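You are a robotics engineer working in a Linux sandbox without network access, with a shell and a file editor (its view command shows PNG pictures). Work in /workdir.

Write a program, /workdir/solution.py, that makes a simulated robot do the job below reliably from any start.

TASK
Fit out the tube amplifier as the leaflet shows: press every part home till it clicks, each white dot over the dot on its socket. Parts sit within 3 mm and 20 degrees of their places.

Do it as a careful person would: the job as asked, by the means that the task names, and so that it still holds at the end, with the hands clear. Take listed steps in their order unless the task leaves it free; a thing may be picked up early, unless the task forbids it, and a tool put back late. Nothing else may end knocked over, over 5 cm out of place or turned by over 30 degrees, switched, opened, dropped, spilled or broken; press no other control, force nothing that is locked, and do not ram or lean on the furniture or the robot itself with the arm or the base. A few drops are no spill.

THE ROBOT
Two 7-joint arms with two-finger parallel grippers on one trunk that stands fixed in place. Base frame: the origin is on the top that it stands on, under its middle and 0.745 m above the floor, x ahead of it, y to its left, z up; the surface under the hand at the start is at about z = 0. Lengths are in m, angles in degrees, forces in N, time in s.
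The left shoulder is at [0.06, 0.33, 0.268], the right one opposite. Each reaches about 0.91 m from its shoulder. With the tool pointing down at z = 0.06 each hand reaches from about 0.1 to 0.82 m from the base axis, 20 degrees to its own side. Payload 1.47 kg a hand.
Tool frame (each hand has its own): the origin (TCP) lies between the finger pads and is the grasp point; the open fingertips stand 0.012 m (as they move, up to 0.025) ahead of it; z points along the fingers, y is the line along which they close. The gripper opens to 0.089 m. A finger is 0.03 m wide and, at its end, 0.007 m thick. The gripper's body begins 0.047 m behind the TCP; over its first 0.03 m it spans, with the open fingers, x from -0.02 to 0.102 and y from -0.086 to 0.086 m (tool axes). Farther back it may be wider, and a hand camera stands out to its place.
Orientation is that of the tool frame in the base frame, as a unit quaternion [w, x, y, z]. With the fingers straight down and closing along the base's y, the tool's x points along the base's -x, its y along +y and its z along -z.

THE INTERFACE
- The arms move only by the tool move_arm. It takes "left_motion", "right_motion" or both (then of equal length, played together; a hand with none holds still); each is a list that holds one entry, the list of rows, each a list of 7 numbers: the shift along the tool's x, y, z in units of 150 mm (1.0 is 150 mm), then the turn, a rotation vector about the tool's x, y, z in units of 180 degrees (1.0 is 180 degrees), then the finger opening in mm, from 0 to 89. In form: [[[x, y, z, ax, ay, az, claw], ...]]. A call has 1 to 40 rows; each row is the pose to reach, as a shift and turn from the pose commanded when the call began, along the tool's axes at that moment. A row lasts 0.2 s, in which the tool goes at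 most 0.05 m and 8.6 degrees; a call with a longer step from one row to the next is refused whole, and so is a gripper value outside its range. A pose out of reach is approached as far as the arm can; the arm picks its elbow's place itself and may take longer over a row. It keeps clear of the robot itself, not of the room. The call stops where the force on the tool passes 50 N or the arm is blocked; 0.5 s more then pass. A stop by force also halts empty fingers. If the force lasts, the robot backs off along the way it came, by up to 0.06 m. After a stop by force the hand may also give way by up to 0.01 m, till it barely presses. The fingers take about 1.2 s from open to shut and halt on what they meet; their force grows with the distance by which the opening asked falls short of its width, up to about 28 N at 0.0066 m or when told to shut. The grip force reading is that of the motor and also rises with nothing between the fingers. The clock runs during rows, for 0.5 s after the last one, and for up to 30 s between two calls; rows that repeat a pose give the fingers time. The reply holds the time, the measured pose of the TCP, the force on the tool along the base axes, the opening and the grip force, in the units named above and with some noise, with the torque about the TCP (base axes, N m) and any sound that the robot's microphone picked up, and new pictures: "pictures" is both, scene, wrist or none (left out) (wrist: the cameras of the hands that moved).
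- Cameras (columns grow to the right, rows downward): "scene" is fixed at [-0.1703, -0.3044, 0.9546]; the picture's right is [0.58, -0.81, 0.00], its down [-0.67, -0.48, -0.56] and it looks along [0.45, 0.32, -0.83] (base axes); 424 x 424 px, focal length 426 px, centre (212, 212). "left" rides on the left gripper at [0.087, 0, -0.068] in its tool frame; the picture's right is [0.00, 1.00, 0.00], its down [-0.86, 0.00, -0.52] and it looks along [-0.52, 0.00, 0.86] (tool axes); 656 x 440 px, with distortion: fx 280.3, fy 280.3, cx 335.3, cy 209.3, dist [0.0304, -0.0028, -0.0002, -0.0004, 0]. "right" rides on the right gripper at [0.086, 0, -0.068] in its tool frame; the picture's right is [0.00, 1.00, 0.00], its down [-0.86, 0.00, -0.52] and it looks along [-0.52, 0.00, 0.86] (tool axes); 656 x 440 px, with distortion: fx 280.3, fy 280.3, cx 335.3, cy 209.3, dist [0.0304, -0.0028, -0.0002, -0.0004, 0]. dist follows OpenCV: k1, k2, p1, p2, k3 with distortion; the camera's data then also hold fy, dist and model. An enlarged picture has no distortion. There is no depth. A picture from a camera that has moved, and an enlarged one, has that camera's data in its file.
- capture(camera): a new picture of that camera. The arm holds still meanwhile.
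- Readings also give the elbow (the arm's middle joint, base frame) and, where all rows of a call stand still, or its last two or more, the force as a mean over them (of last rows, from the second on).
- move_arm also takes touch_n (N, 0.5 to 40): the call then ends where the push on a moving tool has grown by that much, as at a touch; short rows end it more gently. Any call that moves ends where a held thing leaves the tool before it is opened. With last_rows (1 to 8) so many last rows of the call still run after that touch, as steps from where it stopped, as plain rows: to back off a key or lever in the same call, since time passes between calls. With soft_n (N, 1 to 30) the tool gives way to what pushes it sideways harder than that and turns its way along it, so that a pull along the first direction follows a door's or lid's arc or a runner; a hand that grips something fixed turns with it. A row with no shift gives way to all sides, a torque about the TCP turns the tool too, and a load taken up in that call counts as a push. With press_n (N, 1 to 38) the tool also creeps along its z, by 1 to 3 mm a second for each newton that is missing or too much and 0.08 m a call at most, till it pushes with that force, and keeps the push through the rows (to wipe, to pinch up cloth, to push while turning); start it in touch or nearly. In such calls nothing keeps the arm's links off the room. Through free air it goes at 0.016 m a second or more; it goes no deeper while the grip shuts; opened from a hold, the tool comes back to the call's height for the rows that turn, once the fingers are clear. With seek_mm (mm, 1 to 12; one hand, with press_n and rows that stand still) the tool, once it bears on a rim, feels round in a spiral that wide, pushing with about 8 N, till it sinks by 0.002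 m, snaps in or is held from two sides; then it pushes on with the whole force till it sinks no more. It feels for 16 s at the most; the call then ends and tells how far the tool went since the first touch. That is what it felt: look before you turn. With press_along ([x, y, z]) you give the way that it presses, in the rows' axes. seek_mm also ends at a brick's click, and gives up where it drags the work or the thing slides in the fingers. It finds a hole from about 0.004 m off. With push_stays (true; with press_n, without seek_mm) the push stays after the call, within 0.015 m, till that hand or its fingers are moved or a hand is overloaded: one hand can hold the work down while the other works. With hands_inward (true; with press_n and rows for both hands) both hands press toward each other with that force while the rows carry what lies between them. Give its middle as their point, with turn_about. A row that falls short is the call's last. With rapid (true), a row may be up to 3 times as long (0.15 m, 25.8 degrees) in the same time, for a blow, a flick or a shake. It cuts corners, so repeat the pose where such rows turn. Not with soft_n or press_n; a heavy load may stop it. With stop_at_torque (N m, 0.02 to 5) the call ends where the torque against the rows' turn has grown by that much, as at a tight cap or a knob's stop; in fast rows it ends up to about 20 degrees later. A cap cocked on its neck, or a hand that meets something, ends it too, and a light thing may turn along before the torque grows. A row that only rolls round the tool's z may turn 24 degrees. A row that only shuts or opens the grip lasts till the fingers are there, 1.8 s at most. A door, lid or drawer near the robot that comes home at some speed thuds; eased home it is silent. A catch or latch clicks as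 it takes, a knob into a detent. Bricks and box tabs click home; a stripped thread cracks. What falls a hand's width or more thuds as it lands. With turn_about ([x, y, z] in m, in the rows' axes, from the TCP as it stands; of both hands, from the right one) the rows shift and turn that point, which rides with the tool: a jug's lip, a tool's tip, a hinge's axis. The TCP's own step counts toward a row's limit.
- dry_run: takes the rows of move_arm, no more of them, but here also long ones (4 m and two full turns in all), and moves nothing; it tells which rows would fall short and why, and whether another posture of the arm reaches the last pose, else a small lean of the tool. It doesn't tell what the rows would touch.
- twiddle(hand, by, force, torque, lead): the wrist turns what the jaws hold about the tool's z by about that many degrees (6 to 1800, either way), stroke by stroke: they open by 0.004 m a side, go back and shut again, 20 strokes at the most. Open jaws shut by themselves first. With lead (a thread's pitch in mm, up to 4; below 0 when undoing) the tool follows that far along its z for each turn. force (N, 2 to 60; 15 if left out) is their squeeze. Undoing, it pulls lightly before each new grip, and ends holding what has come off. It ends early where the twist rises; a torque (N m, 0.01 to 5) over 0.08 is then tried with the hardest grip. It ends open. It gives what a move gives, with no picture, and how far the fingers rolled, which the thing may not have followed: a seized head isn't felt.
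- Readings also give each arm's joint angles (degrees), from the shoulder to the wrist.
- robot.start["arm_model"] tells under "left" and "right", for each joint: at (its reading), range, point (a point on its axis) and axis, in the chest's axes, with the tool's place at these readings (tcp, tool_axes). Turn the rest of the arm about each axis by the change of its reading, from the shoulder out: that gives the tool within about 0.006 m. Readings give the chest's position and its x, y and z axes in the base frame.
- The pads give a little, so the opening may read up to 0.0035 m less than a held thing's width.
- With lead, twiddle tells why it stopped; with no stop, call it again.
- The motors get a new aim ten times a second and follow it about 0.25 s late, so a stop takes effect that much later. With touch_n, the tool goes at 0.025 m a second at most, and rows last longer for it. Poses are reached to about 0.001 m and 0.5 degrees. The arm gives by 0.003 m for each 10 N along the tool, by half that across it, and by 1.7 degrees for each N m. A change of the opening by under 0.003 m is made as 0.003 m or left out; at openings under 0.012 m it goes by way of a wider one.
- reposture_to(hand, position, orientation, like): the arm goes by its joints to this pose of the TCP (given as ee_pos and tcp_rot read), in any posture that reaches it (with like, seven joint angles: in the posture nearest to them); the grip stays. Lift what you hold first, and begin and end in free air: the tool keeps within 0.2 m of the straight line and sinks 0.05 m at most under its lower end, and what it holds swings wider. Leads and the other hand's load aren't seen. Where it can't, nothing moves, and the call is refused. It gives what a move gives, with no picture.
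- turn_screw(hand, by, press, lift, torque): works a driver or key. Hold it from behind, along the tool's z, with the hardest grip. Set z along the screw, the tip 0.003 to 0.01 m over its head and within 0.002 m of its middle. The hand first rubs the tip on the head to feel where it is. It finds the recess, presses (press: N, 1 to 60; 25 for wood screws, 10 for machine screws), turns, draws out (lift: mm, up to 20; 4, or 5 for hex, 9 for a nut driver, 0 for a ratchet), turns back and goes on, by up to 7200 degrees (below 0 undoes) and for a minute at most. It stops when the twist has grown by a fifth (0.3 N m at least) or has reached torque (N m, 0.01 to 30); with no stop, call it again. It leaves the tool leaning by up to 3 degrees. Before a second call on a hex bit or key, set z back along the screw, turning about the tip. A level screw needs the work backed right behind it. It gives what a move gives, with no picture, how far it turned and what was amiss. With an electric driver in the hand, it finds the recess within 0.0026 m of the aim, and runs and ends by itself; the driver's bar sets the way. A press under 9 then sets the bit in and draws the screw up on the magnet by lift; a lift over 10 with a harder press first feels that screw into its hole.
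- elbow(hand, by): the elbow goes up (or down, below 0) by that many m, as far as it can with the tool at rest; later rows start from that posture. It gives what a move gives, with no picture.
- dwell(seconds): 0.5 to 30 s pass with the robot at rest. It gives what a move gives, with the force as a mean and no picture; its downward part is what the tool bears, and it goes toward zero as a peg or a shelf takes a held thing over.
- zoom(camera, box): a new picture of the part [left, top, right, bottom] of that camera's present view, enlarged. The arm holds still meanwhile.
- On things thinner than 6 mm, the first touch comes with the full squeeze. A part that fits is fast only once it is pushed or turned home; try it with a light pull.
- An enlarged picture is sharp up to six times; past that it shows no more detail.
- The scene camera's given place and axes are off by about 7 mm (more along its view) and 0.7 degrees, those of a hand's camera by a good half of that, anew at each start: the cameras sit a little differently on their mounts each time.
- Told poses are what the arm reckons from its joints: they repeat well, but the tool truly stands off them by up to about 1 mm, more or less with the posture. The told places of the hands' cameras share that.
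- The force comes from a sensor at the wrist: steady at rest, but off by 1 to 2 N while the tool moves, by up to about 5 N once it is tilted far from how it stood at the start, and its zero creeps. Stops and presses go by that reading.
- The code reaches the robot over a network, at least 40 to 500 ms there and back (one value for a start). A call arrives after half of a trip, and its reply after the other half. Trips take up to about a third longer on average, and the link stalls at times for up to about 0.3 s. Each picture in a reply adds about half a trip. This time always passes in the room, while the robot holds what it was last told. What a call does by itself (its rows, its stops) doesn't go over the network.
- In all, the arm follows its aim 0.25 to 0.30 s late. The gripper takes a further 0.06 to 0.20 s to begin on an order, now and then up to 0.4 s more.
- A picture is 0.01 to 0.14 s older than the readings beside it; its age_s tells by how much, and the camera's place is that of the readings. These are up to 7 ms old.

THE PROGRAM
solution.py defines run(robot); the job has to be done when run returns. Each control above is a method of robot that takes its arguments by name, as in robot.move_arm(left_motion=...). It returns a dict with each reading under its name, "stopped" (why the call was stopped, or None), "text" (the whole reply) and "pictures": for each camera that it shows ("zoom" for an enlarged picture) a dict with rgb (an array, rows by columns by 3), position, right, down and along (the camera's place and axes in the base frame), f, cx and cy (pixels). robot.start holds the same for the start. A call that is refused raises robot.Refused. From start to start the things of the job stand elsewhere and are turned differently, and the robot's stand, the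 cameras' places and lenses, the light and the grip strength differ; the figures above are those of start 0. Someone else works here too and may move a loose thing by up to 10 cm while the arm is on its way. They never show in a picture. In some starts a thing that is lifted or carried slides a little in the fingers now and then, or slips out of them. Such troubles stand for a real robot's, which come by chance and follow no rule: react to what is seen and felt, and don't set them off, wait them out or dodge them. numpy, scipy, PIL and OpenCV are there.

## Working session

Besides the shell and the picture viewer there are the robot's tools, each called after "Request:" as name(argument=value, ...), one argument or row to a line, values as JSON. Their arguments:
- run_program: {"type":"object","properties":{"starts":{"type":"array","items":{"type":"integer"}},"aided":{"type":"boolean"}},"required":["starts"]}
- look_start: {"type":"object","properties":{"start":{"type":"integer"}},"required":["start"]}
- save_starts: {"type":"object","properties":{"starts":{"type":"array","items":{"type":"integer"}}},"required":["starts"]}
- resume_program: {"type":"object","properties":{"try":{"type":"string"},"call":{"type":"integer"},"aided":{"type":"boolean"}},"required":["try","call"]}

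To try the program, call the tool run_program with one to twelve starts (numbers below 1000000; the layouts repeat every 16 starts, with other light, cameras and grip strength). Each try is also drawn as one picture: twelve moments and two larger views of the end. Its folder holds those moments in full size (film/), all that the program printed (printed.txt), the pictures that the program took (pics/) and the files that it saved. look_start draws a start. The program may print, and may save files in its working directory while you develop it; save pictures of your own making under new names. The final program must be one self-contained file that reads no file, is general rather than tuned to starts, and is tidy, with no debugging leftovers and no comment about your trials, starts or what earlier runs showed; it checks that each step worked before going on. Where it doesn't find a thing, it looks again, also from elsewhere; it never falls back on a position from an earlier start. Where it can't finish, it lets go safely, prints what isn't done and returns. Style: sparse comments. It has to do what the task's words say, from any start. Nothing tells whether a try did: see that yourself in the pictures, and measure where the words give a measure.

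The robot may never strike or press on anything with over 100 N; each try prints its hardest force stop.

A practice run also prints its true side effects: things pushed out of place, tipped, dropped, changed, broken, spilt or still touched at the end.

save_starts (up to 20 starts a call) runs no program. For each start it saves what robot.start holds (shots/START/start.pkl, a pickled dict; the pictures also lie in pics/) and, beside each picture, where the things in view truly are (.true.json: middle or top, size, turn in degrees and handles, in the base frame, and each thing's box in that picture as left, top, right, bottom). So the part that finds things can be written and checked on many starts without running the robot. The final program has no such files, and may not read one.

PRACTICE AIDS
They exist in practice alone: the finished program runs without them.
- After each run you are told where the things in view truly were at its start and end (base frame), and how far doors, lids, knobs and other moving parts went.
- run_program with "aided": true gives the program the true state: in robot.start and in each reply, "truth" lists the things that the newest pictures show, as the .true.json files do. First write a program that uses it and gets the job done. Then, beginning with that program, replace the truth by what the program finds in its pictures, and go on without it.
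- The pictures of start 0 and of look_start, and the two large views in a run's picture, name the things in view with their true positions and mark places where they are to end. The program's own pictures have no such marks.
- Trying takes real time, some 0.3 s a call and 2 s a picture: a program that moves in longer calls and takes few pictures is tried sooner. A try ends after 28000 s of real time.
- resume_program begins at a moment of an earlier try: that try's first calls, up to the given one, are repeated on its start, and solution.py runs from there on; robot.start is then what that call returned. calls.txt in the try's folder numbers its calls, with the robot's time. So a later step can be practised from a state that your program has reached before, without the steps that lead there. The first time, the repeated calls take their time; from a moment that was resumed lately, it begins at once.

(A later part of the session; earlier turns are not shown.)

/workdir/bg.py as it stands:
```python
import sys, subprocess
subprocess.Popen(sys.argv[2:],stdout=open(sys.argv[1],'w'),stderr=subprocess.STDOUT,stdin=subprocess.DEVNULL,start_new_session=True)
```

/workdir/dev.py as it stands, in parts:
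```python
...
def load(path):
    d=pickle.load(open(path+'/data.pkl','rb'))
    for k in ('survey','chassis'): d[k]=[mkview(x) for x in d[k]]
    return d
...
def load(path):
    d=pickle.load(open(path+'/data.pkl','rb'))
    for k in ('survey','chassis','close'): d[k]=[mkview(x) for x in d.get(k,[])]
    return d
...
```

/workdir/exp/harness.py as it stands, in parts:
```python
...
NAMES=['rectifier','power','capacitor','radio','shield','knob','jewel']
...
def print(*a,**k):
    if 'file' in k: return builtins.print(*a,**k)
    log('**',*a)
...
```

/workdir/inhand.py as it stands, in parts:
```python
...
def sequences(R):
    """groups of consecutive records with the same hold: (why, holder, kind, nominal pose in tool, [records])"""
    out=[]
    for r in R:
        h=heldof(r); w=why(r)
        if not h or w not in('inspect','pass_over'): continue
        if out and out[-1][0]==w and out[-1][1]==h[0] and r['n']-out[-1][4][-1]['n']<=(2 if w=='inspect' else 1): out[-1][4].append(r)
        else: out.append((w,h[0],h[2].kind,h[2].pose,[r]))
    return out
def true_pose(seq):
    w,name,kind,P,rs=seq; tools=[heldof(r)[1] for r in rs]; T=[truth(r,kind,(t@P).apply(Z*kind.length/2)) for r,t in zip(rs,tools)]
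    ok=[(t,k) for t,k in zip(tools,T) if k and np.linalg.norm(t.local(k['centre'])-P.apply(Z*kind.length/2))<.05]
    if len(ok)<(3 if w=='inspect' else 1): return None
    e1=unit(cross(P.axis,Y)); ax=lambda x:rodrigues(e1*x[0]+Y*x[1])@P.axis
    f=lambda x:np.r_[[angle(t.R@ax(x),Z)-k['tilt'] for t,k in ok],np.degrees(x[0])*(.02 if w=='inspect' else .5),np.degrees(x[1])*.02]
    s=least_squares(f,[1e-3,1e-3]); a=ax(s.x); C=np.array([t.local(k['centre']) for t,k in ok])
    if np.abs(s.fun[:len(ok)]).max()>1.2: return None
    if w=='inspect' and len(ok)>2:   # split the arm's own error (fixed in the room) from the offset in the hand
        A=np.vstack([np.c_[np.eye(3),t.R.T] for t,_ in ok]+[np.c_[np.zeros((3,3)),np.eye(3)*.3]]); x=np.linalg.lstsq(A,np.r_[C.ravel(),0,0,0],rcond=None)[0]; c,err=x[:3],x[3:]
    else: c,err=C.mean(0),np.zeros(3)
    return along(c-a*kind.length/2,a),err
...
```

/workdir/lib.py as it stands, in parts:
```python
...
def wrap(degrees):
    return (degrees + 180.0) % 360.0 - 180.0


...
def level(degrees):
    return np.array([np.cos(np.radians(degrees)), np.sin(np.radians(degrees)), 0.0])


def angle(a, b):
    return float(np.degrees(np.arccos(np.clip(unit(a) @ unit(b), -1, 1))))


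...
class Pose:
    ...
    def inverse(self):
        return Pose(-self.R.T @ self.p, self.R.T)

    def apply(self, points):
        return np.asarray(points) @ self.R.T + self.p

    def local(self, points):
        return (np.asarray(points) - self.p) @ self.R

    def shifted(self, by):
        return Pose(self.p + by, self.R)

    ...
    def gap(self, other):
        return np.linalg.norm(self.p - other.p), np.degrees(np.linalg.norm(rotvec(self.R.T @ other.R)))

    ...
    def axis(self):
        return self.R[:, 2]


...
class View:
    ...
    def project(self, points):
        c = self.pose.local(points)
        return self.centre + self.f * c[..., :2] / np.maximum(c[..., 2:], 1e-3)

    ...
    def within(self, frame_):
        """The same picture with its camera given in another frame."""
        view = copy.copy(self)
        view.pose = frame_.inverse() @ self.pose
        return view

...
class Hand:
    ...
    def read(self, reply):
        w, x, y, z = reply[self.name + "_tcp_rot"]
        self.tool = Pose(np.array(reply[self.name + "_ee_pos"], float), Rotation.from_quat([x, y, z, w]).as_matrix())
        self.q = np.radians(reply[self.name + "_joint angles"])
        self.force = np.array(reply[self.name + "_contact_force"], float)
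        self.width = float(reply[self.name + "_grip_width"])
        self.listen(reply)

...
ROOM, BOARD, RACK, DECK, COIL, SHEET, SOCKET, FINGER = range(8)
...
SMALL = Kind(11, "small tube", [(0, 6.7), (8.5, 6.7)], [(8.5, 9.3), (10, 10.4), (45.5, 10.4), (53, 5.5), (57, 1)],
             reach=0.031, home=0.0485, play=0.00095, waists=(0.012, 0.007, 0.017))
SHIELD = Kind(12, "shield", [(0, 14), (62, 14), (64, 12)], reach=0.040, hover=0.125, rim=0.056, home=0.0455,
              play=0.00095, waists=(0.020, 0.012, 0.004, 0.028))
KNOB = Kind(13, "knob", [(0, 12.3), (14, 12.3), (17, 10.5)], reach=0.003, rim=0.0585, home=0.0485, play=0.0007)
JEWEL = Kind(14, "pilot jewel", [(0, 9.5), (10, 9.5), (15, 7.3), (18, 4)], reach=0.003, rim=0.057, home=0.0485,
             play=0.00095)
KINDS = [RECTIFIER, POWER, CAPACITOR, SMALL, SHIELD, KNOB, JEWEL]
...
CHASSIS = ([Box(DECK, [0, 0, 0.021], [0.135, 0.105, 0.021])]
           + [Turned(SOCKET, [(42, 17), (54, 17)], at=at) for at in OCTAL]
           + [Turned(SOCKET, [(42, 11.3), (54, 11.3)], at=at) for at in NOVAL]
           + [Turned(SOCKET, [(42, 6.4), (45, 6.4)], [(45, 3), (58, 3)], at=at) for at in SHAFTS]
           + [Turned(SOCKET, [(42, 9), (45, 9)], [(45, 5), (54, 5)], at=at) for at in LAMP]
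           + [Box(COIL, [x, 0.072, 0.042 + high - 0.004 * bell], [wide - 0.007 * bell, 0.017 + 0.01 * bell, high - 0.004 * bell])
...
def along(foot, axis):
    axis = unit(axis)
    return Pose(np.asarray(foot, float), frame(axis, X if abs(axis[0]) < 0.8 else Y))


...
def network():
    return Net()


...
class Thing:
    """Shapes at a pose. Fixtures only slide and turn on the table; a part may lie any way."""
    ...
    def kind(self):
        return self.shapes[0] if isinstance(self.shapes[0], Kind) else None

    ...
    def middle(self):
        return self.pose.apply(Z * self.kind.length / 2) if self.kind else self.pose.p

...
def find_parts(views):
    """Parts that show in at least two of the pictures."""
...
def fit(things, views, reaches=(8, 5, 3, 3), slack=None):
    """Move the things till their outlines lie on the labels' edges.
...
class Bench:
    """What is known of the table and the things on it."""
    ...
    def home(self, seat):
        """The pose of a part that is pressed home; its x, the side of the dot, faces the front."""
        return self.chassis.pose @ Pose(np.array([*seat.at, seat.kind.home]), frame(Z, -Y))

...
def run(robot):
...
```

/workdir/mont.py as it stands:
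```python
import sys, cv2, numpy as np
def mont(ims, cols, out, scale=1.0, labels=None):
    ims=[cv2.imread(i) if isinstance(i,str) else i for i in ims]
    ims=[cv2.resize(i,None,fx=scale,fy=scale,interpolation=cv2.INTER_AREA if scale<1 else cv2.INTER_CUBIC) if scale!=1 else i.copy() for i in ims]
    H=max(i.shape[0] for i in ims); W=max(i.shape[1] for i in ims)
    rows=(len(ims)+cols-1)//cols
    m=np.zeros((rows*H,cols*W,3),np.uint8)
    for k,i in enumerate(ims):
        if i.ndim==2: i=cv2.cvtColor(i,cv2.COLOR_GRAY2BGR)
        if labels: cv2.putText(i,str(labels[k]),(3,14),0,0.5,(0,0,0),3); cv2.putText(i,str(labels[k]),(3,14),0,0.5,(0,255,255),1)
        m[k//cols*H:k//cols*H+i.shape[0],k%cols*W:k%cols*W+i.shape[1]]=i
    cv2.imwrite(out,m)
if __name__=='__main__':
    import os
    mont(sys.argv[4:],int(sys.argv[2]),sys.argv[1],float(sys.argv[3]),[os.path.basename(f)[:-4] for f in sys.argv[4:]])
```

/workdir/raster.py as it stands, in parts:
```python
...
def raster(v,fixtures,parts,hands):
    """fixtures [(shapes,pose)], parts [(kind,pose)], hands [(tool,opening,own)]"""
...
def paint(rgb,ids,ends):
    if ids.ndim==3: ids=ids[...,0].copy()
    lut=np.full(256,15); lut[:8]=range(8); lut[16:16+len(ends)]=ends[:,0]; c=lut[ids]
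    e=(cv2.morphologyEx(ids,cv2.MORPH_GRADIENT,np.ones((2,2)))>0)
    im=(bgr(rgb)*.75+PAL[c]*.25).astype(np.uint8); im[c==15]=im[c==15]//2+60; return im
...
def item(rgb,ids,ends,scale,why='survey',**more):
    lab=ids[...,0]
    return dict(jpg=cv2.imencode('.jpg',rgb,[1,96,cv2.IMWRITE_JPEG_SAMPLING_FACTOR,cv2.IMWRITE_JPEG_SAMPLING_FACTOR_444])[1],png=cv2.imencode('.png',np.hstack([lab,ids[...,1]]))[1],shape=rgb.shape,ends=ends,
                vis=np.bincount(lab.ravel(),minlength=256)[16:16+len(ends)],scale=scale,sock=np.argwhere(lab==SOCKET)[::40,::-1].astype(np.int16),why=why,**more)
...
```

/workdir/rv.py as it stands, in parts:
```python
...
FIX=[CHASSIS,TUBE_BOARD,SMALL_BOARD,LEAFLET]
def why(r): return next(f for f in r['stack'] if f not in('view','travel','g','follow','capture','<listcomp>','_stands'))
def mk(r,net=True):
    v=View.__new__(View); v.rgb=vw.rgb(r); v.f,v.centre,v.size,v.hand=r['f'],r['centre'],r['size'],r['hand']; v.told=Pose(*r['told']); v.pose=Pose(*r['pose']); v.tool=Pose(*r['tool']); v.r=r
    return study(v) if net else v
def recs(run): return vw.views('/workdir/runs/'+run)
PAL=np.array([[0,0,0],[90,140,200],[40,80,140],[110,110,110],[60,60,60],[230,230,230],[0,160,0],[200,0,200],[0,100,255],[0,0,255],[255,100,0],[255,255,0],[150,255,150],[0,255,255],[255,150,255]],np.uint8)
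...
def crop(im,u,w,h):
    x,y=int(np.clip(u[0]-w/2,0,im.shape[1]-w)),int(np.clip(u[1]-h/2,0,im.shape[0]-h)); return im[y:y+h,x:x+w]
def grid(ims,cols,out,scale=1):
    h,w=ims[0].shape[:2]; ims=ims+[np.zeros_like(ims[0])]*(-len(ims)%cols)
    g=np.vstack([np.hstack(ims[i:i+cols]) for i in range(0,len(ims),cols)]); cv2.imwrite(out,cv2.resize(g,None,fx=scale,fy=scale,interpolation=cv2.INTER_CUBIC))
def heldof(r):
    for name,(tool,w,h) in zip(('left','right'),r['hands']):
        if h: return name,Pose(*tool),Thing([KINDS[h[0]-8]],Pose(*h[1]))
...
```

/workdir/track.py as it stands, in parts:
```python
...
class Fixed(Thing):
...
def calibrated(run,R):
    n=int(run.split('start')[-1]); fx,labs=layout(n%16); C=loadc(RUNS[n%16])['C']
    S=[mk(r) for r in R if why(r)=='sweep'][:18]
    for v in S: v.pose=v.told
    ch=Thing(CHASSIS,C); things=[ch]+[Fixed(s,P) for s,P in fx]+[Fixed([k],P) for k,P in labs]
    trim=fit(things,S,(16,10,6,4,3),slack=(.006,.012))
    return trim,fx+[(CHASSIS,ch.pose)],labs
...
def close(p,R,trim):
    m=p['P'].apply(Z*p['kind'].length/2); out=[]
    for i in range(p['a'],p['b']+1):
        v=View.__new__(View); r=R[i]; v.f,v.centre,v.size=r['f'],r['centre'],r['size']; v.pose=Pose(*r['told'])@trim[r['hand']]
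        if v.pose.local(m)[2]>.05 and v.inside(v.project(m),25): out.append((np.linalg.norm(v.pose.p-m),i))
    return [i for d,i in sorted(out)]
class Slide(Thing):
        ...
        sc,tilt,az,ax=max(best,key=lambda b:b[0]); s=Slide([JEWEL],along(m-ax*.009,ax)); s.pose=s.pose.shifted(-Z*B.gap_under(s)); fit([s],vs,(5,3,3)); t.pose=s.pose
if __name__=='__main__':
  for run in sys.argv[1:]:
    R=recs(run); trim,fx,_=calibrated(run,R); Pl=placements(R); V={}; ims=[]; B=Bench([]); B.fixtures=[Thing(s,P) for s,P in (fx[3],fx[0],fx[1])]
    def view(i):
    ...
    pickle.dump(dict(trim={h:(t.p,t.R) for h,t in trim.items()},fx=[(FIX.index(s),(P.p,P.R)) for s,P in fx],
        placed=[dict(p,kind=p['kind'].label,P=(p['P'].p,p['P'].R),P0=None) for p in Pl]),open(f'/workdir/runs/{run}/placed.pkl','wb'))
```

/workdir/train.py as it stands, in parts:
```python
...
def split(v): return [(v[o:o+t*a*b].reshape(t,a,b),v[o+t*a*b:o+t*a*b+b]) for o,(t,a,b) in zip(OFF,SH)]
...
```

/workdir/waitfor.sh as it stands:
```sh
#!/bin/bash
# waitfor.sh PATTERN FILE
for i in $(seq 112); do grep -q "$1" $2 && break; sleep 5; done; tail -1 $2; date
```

View /workdir/tmp/m.png

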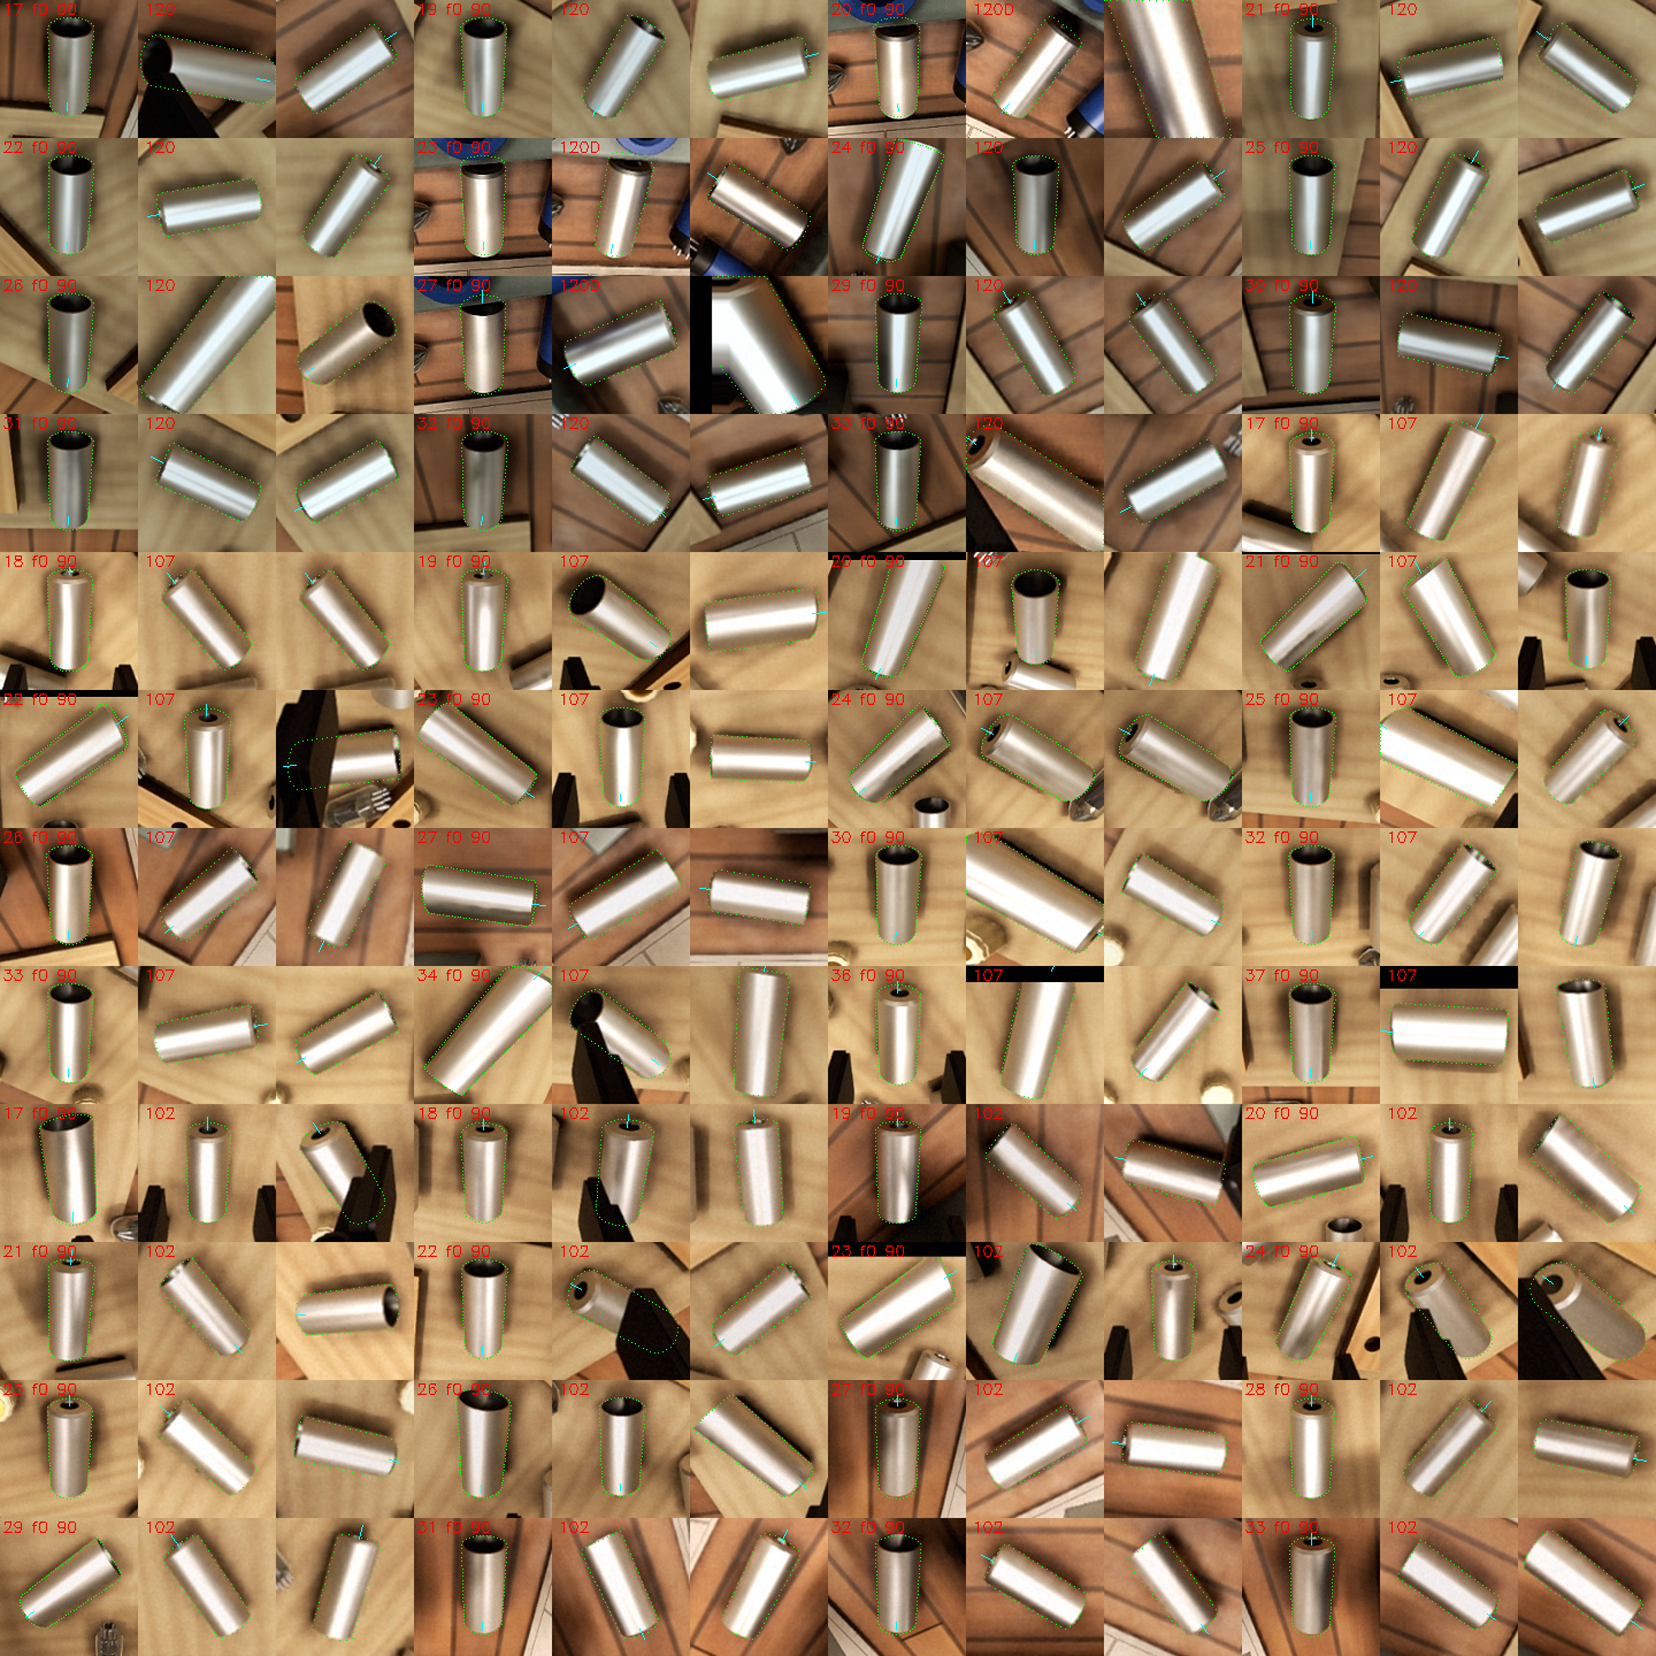

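```bash
cd /workdir && export OMP_NUM_THREADS=1 && python3 - <<'E'
from track import *
L=pickle.load(open('tmp/lab8.pkl','rb'))
for l in L:
    if l['kind']==4 and np.linalg.norm(np.array(l['c'])[:2]-[.185,-.173])<.02: print(l); l['az']=wrap(l['az']+180); l['tilt']=180-l['tilt']
pickle.dump(L,open('tmp/lab8.pkl','wb'))
f='runs/033_start120/placed.pkl'; D=pickle.load(open(f,'rb'))
for p in D['placed']:
    if p['doubt']: P=Pose(*p['P']); Q=along(P.apply(Z*SHIELD.length),-P.axis); p['P']=(Q.p,Q.R); print(p['a'],p['b'])
pickle.dump(D,open(f,'wb'))
f='runs/033_start105/placed.pkl'; D=pickle.load(open(f,'rb')); R=recs('033_start105'); p=D['placed'][29]; trim={h:Pose(*t) for h,t in D['trim'].items()}
q=dict(p,kind=KNOB,P=Pose(*p['P']),b=len(R)-1); vs=[]
for i in close(q,R,trim)[:12]: v=mk(R[i]); v.pose=v.told@trim[v.hand]; vs.append(v)
c=[t for t in find_parts(vs) if t.kind is KNOB]; t=min(c,key=lambda t:np.linalg.norm(t.middle-q['P'].p)); print(t.middle,t.tilt,q['P'].p)
t=Slide([KNOB],along(t.middle*[1,1,0]+Z*(.017+.01*(t.middle[2]>.014)),-Z)); fit([t],vs,(8,5,3)); print(t.middle,t.support)
p['P']=(t.pose.p,t.pose.R); p['b']=len(R)-1; pickle.dump(D,open(f,'wb'))
E
grep -E "lost" runs/033_start*/log.txt
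cat > mkds.py <<'E'
"""python3 mkds.py 030_start80 ... : label the views of aided runs -> ds/bNAME.pkl (jpg + png)"""
from track import *
import inhand, collections
def kind_of(t): return next((KINDS[i] for i,n in enumerate(NAMES) if n in t['name']),None)
def mid(k,P): return P.apply(Z*k.length/2)
def flipped(k,P): return along(P.apply(Z*k.length),-P.axis)
BALL=np.array([np.sqrt(1-z*z)*level(137.5*i)+z*Z for i,z in enumerate(np.linspace(-1,1,30))])
def scene(r,labs,C,present,exact,placed):
    T=[(kind_of(t),np.array(t['centre']),t['tilt']) for t in r['truth'] if kind_of(t)]; used=set(); parts=[]; balls=[]; held=[]
    def match(k,P,d,dt):
        c=[(np.linalg.norm(c-mid(k,P)),i) for i,(kk,c,t) in enumerate(T) if kk is k and i not in used and abs(t-angle(P.axis,Z))<dt]
        if c and min(c)[0]<d: used.add(min(c)[1]); return T[min(c)[1]]
    for tool,w,h in r['hands']:
        if h:
            k=KINDS[h[0]-8]; P=Pose(*tool)@(exact or Pose(*h[1]))
            if not exact and r.get('flip'): P=flipped(k,P)
            t=match(k,P,.012,3.5)
            if t and not exact: P=P.shifted(.6*(t[1]-mid(k,P)))
            if t or (not k.waists and len(r['truth'])>=16 and not any(kk is k and np.linalg.norm(c-mid(k,P))<.03 for kk,c,_ in T)): held.append(len(parts)); parts.append((k,P))
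            else: balls.append((mid(k,P),k.length*.65+.005))
    if placed is not None:
        for k,P in placed: match(k,P,.004,8); parts.append((k,P))
        return parts,balls+[(c,np.hypot(k.length/2,k.radius)+.004) for i,(k,c,t) in enumerate(T) if i not in used],held
    loose=[(KINDS[l-8],Pose(*P)) for l,P in r['loose']]
    for i,(k,P) in enumerate(labs):
        near=[j for j,(kk,Q) in enumerate(loose) if kk is k and np.linalg.norm(mid(k,Q)-mid(k,P))<.012]
        if match(k,P,.0025,7): present[i]=True
        elif r['fixtures'] and not near and (len(r['truth'])<16 or k.waists or any(h and h[0]==k.label for _,_,h in r['hands']) or present[i]=='gone'): present[i]=False
        elif any(kk is k and np.linalg.norm(c-mid(k,P))<.02 for kk,c,_ in T): present[i]=False
        if present[i]: parts.append((k,P))
        if near and present[i]: loose.pop(near[0])
    B=Bench([]); B.fixtures=[Thing(CHASSIS,C)]
    for s,done in zip(B.seats,r['done']):
        P=B.home(s); P.p[2]={SMALL:.0485,SHIELD:.0455,KNOB:.0485,JEWEL:.049}.get(s.kind,.046)
        t=match(s.kind,P,.0025,2.5)
        if t or (done and len(r['truth'])>=16 and not s.kind.waists): parts.append((s.kind,P))
        elif done and not(s.kind is SMALL and r['done'][B.seats.index(s)+3]): balls.append((mid(s.kind,P),s.kind.length*.6+.006))
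    for i,(k,c,t) in enumerate(T):
        if i in used: continue
        q=[Q for kk,Q in loose if kk is k and np.linalg.norm(mid(k,Q)-c)<.003 and abs(angle(Q.axis,Z)-t)<5]
        if t<=2: parts.append((k,Pose(c-Z*k.length/2)))
        elif q and k.waists and k is not SHIELD: parts.append((k,q[0]))
        else: balls.append((c,np.hypot(k.length/2,k.radius)+.004))
    for k,Q in loose:
        if not any(np.linalg.norm(mid(k,Q)-c)<.012 for c in [mid(*p) for p in parts]+[b[0] for b in balls]) and not k.waists and len(r['truth'])>=16: balls.append((mid(k,Q),.022))
    return parts,balls,held
def build(run):
    n=int(run.split('start')[-1]); R=recs(run); trim,fx,labs=calibrated(run,R); C=fx[3][1]; seen=collections.Counter(); exact={}; shift={}; V={}
    def view(r):
        if r['n'] not in V: v=V[r['n']]=mk(r); v.pose=v.told@trim[v.hand]
        return V[r['n']]
    f=f'/workdir/runs/{run}/placed.pkl'; D=pickle.load(open(f,'rb'))['placed'] if os.path.exists(f) and 'known' in R[0] else None
    for seq in inhand.sequences(R):
        w,name,k,P,rs=seq; t=inhand.true_pose(seq) or inhand.true_pose((w,name,k,flipped(k,P),rs))
        if not t: continue
        vs=[view(r).within(heldof(r)[1]) for r in rs]; p=Thing([k],t[0],pinched=True); q=Fixed([k],t[0])
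        if w=='inspect':
            tr=fit([q],vs,(6,4,3),slack=(.0008,.002))
            for r in rs: exact[r['n']]=t[0]; shift[r['n']]=tr[r['hand']]
        else:
            fit([p],vs,(5,3),slack=(.0005,.001))
            for r,v in zip(rs,vs): exact[r['n']]=p.pose; shift[r['n']]=view(r).pose.inverse()@heldof(r)[1]@v.pose
    present=[True]*len(labs); meta=[]; fx=list(fx)
    for j,r in enumerate(R):
        placed=D and [(KINDS[p['kind']-8],Pose(*p['P'])) for p in D if p['a']<=j<=p['b']]
        parts,balls,held=scene(r,labs,C,present,exact.get(r['n']),placed); w=why(r)
        key=(w,r['hand'],sum(r['done']),*np.round(r['tool'][0]/.05).astype(int),len(D and [p for p in D if p['a']<=j] or []),bool(r['hands'][0][2] or r['hands'][1][2])); seen[key]+=1
        if seen[key]>(9 if w=='inspect' else 2): continue
        t=[t for t in r['truth'] if t['name'].endswith('chassis')]
        if t and np.linalg.norm(t[0]['centre'][:2]-C.p[:2])>.003: print('chassis moved',j,len(R)); break
        now=list(fx)
        for k,P in r['fixtures']:
            if k in(1,2) and fx[k-1][1].gap(Pose(*P))[0]>.006: now[k-1]=(FIX[k],Pose(*P))
        v=view(r); mount=v.pose.inverse()@v.tool; before=v.pose; rel=Pose()
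        if not held or w not in('inspect','pass_over'):
            fit([Fixed(s,P) for s,P in now]+[Fixed([k],P) for i,(k,P) in enumerate(parts) if i not in held],[v],(4,3),slack=(.0005,.001))
            rel=v.pose@before.inverse()
        elif r['n'] in shift: rel=before@shift[r['n']].inverse()@before.inverse()
        for i in held: parts[i]=(parts[i][0],rel@parts[i][1])
        hands=[(v.pose@mount,o,True) if h==v.hand else (rel@Pose(*tool),o,False) for h,(tool,o,_) in zip(('left','right'),r['hands'])]
        ids,ends=raster(v,now,parts,hands); lab=ids[...,0].copy()
        for c,rad in balls:
            pts=c+BALL*rad*1.1
            if v.pose.local(pts)[:,2].min()>.005: cv2.fillConvexPoly(lab,cv2.convexHull(np.clip(v.project(pts),-3000,3000).astype(np.int32)),255)
        p=cv2.resize(v.odds[...,8:15].sum(-1).astype(np.float32)/255,tuple(v.size.tolist()))
        extra=cv2.morphologyEx(np.uint8((p>.8)&(lab<16)&(lab!=FINGER)&(lab!=SHEET)),cv2.MORPH_OPEN,np.ones((9,9),np.uint8))
        if D is None and len(parts)+len(balls)<17 and w in('sweep','look'): lab[cv2.dilate(extra,np.ones((13,13),np.uint8))>0]=255
        for i in range(len(parts)):
            m=lab==16+i
            if i not in held and m.sum()>60 and p[m].mean()<.15 and D is None and j>18: lab[cv2.dilate(np.uint8(m),np.ones((9,9),np.uint8))>0]=255
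        ids[...,0]=lab
        focus=np.array([8. if i in held else 3. if P.p[2]>.04 and abs(P.axis[2])>.99 else (4 if k is SHIELD else 6 if not k.waists else 1) if abs(P.axis[2])<.95 or P.axis[2]<0 else 1 for i,(k,P) in enumerate(parts)])
        ok=lab!=255; net=cv2.resize(v.odds[...,:-1].argmax(-1).astype(np.uint8),tuple(v.size.tolist()),interpolation=0); lut=np.arange(256); lut[16:16+len(ends)]=ends[:,0]
        bad=cv2.morphologyEx(np.uint8((lut[lab]!=net)&ok&((net>7)|(lab>15))),cv2.MORPH_OPEN,np.ones((7,7),np.uint8)).sum()
        meta.append(dict(item(v.rgb,ids,ends,(v.pose.p[2]-.03)/v.f*1000,w,focus=focus,n=r['n'],bad=bad),jpg=r['jpg'])); V.pop(r['n'])
    print(run,len(R),len(meta),len(exact),'bad',np.percentile([m['bad'] for m in meta],[50,90,99]),flush=True)
    pickle.dump(meta,open(f'/workdir/ds/b{run}.pkl','wb'))
def painted(m):
    import raster as ra
    a=cv2.imdecode(m['jpg'],1); b=cv2.imdecode(m['png'],0); return ra.paint(a,b[:,:a.shape[1]].copy(),m['ends'])
if __name__=='__main__':
    for d in sys.argv[1:]: build(d)
E
grep -n "RUNS" dev.py | head -3; (python3 mkds.py 033_start120 > tmp/mk1.log 2>&1 &); time python3 mkds.py 030_start81; cat tmp/mk1.log
```

```text
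{'kind': 4, 'c': array([ 0.2, -0.2,  0. ]), 'tilt': 90, 'az': np.float64(239.0), 'score': np.float64(0.5084617618776421), 'true': array([ 0.2, -0.2,  0. ]), 'yaw': -32.0}
0 63
71 95
96 119
127 189
[ 0.3 -0.1  0. ] 8.894040647042173 [ 0.3 -0.1  0. ]
[ 0.3 -0.1  0. ] 0.7925033467202142
runs/033_start105/log.txt:[386 629s]     lost
14:RUNS=sorted(glob.glob('/workdir/runs/007_*')+glob.glob('/workdir/runs/008_*'),key=lambda p:int(p.split('start')[-1])%16)
43:RUNS+=sorted(glob.glob('/workdir/runs/015_*')+glob.glob('/workdir/runs/016_*'),key=lambda p:int(p.split('start')[-1])%16)
030_start81 235 215 114 bad [ 2566.   6764.2 18547.8]
033_start120 190 190 49 bad [ 2940.5  6910.  11172.9]
real	1m22.853s
user	1m18.971s
sys	0m1.587s
```

```bash
cd /workdir && export OMP_NUM_THREADS=1 && cat > tmp/shds.py <<'E'
import sys; sys.path.insert(0,'/workdir')
from mkds import *
ms=[dict(m,run=r) for r in sys.argv[2:] for m in pickle.load(open(f'/workdir/ds/b{r}.pkl','rb'))]
ms=eval(sys.argv[1]); ims=[]
for m in ms:
    im=painted(m); cv2.putText(im,f"{m['run']} {m['n']} {m['why']} {m['bad']}",(5,20),0,.6,(0,0,255),2); ims.append(im)
grid(ims,3,'/workdir/tmp/m.png',.85)
E
python3 tmp/shds.py "ms[10::45][:9]" 030_start81 033_start120
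```

```text
(no output)
```

View /workdir/tmp/m.png

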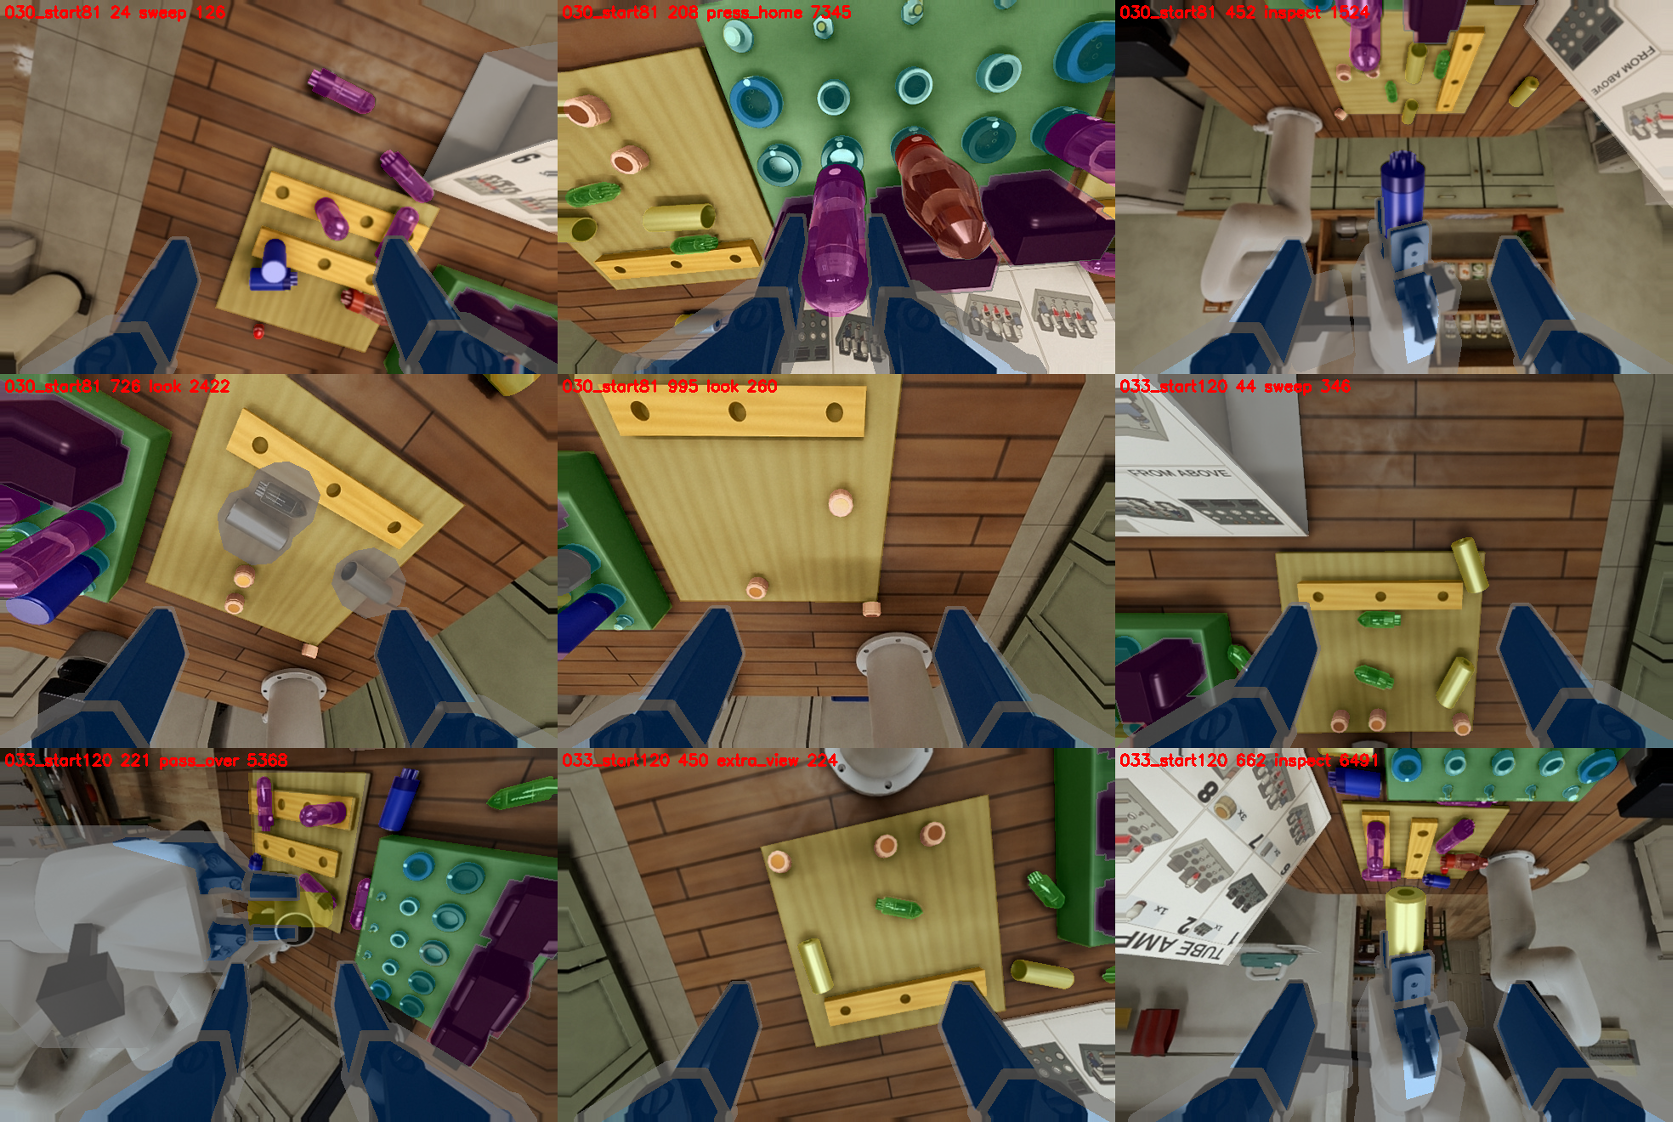

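```bash
cd /workdir && export OMP_NUM_THREADS=1 && cat > tmp/shh.py <<'E'
import sys; sys.path.insert(0,'/workdir')
from mkds import *
ms=[dict(m,run=r) for r in sys.argv[2:] for m in pickle.load(open(f'/workdir/ds/b{r}.pkl','rb'))]
ms=[m for m in ms if 8. in m['focus']]; ms=eval(sys.argv[1]); ims=[]
for m in ms:
    a=cv2.imdecode(m['jpg'],1)[...,::-1].copy(); b=cv2.imdecode(m['png'],0)[:,:a.shape[1]]; i=list(m['focus']).index(8.); e=m['ends'][i]; k=np.uint8(b==16+i)
    a[(cv2.dilate(k,np.ones((3,3),np.uint8))>k)&(np.indices(k.shape).sum(0)%2==0)]=(0,255,0); cv2.circle(a,tuple(e[3:5].astype(int).tolist()),2,(0,0,255),-1)
    im=crop(a,(e[1:3]+e[3:5])/2,200,200).copy(); cv2.putText(im,f"{m['run'][-3:]} {m['n']} {m['why'][:4]}",(2,12),0,.4,(0,0,255),1); ims.append(im)
grid(ims,8,'/workdir/tmp/m.png',1.1)
E
python3 tmp/shh.py "[m for m in ms if m['why']=='pass_over'][::2][:24]+[m for m in ms if m['why']=='inspect'][::7][:16]" 033_start120 030_start81
```

```text
(no output)
```

View /workdir/tmp/m.png

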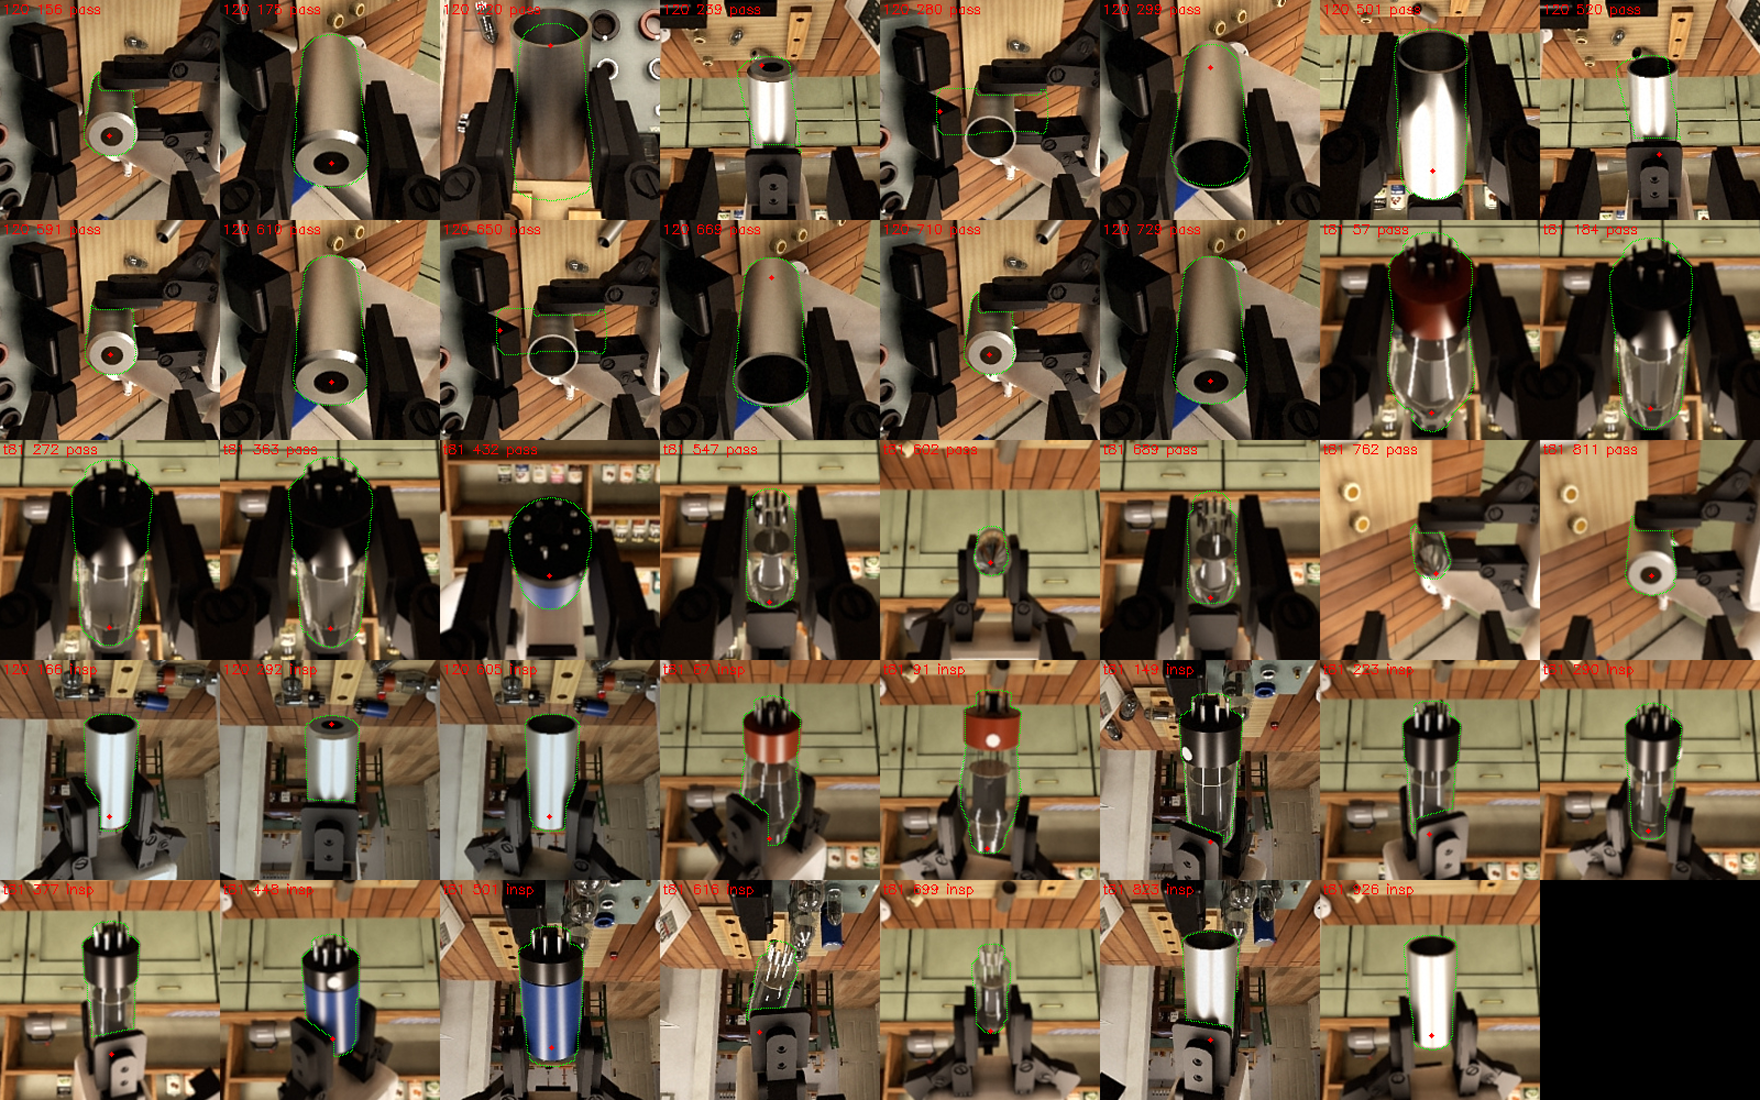

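```bash
cd /workdir && export OMP_NUM_THREADS=1 && python3 - <<'E'
s=open('mkds.py').read()
s=s.replace("""t=inhand.true_pose(seq) or inhand.true_pose((w,name,k,flipped(k,P),rs))
        if not t: continue""","""c=[(angle(t[0].axis,Q.axis),t) for Q in [P]+[flipped(k,P)]*(k is SHIELD) if (t:=inhand.true_pose((w,name,k,Q,rs)))]
        if not c or min(a for a,_ in c)>25: continue
        t=min(c,key=lambda x:x[0])[1]""")
s=s.replace("""            fit([p],vs,(5,3),slack=(.0005,.001))""","""            fit([p],vs,(8,5,3),slack=(.0005,.001))""")
open('mkds.py','w').write(s)
s=open('inhand.py').read()
s=s.replace("np.degrees(x[1])*.02]","np.degrees(x[1])*(.02 if w=='inspect' else .2)]").replace("if np.abs(s.fun[:len(ok)]).max()>1.2","if np.abs(s.fun[:len(ok)]).max()>1.5")
open('inhand.py','w').write(s)
E
cat > tmp/mkall.sh <<'E'
export OMP_NUM_THREADS=1
(python3 mkds.py 033_start120 033_start107 033_start102 033_start116 033_start99 033_start105 033_start97 033_start110 033_start98 033_start101 033_start109 033_start111 030_start94 030_start93; python3 raster.py 8 24) > tmp/mk1.log 2>&1 &
python3 mkds.py 030_start80 030_start81 030_start82 030_start83 030_start84 030_start85 030_start87 030_start88 030_start89 030_start90 > tmp/mk2.log 2>&1
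wait; echo finished >> tmp/mk2.log
E
python3 bg.py tmp/mkall.log bash tmp/mkall.sh; ./waitfor.sh finished tmp/mk2.log; cat tmp/mk1.log tmp/mk2.log
```

```text
030_start87 238 199 86 bad [ 3671.   8785.6 14323.1]
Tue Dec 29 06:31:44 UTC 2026
033_start120 190 190 49 bad [ 2885.5  7056.4 10618.4]
033_start107 208 208 70 bad [3018.  5972.6 8850.6]
033_start102 207 207 84 bad [3175.  8022.6 9902.8]
033_start116 180 178 0 bad [ 1954.   7307.8 21567.5]
033_start99 196 194 0 bad [ 1964.   7768.2 15654.4]
033_start105 203 200 0 bad [ 2097.5  6744.5 12335.4]
033_start97 175 174 0 bad [ 2327.   7159.9 15646.4]
033_start110 203 201 0 bad [ 1510.  7531. 17201.]
033_start98 98 97 32 bad [ 2756.   6480.4 25799.2]
030_start80 236 218 108 bad [ 3208.   6174.3 14182.7]
030_start81 235 215 114 bad [ 2566.   6764.2 18547.8]
030_start82 221 218 93 bad [ 3311.   6071.8 13634.5]
030_start83 319 180 233 bad [ 1463.   7828.  23055.5]
030_start84 300 236 139 bad [ 2822.5  5978.  14807.2]
030_start85 180 177 86 bad [ 2807.   7723.2 19524.2]
030_start87 238 199 86 bad [ 3671.   8785.6 14323.1]
```

```bash
cd /workdir && export OMP_NUM_THREADS=1 && cat > tmp/shn.py <<'E'
import sys; sys.path.insert(0,'/workdir')
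from mkds import *
import rv
ms=[dict(m,run=r) for r in sys.argv[2:] for m in pickle.load(open(f'/workdir/ds/b{r}.pkl','rb'))]
ms=eval(sys.argv[1]); ims=[]
for m in ms:
    im=painted(m); cv2.putText(im,f"{m['run']} {m['n']} {m['why']} {m['bad']}",(5,20),0,.6,(0,0,255),2); ims.append(im)
    o=network()(cv2.imdecode(m['jpg'],1))[0]; ims.append(cv2.resize(rv.PAL[o.argmax(-1)],im.shape[1::-1],interpolation=0))
grid(ims,4,'/workdir/tmp/m.png',.68)
E
python3 tmp/shn.py "ms[20::23][:8]" 030_start81
```

```text
(no output)
```

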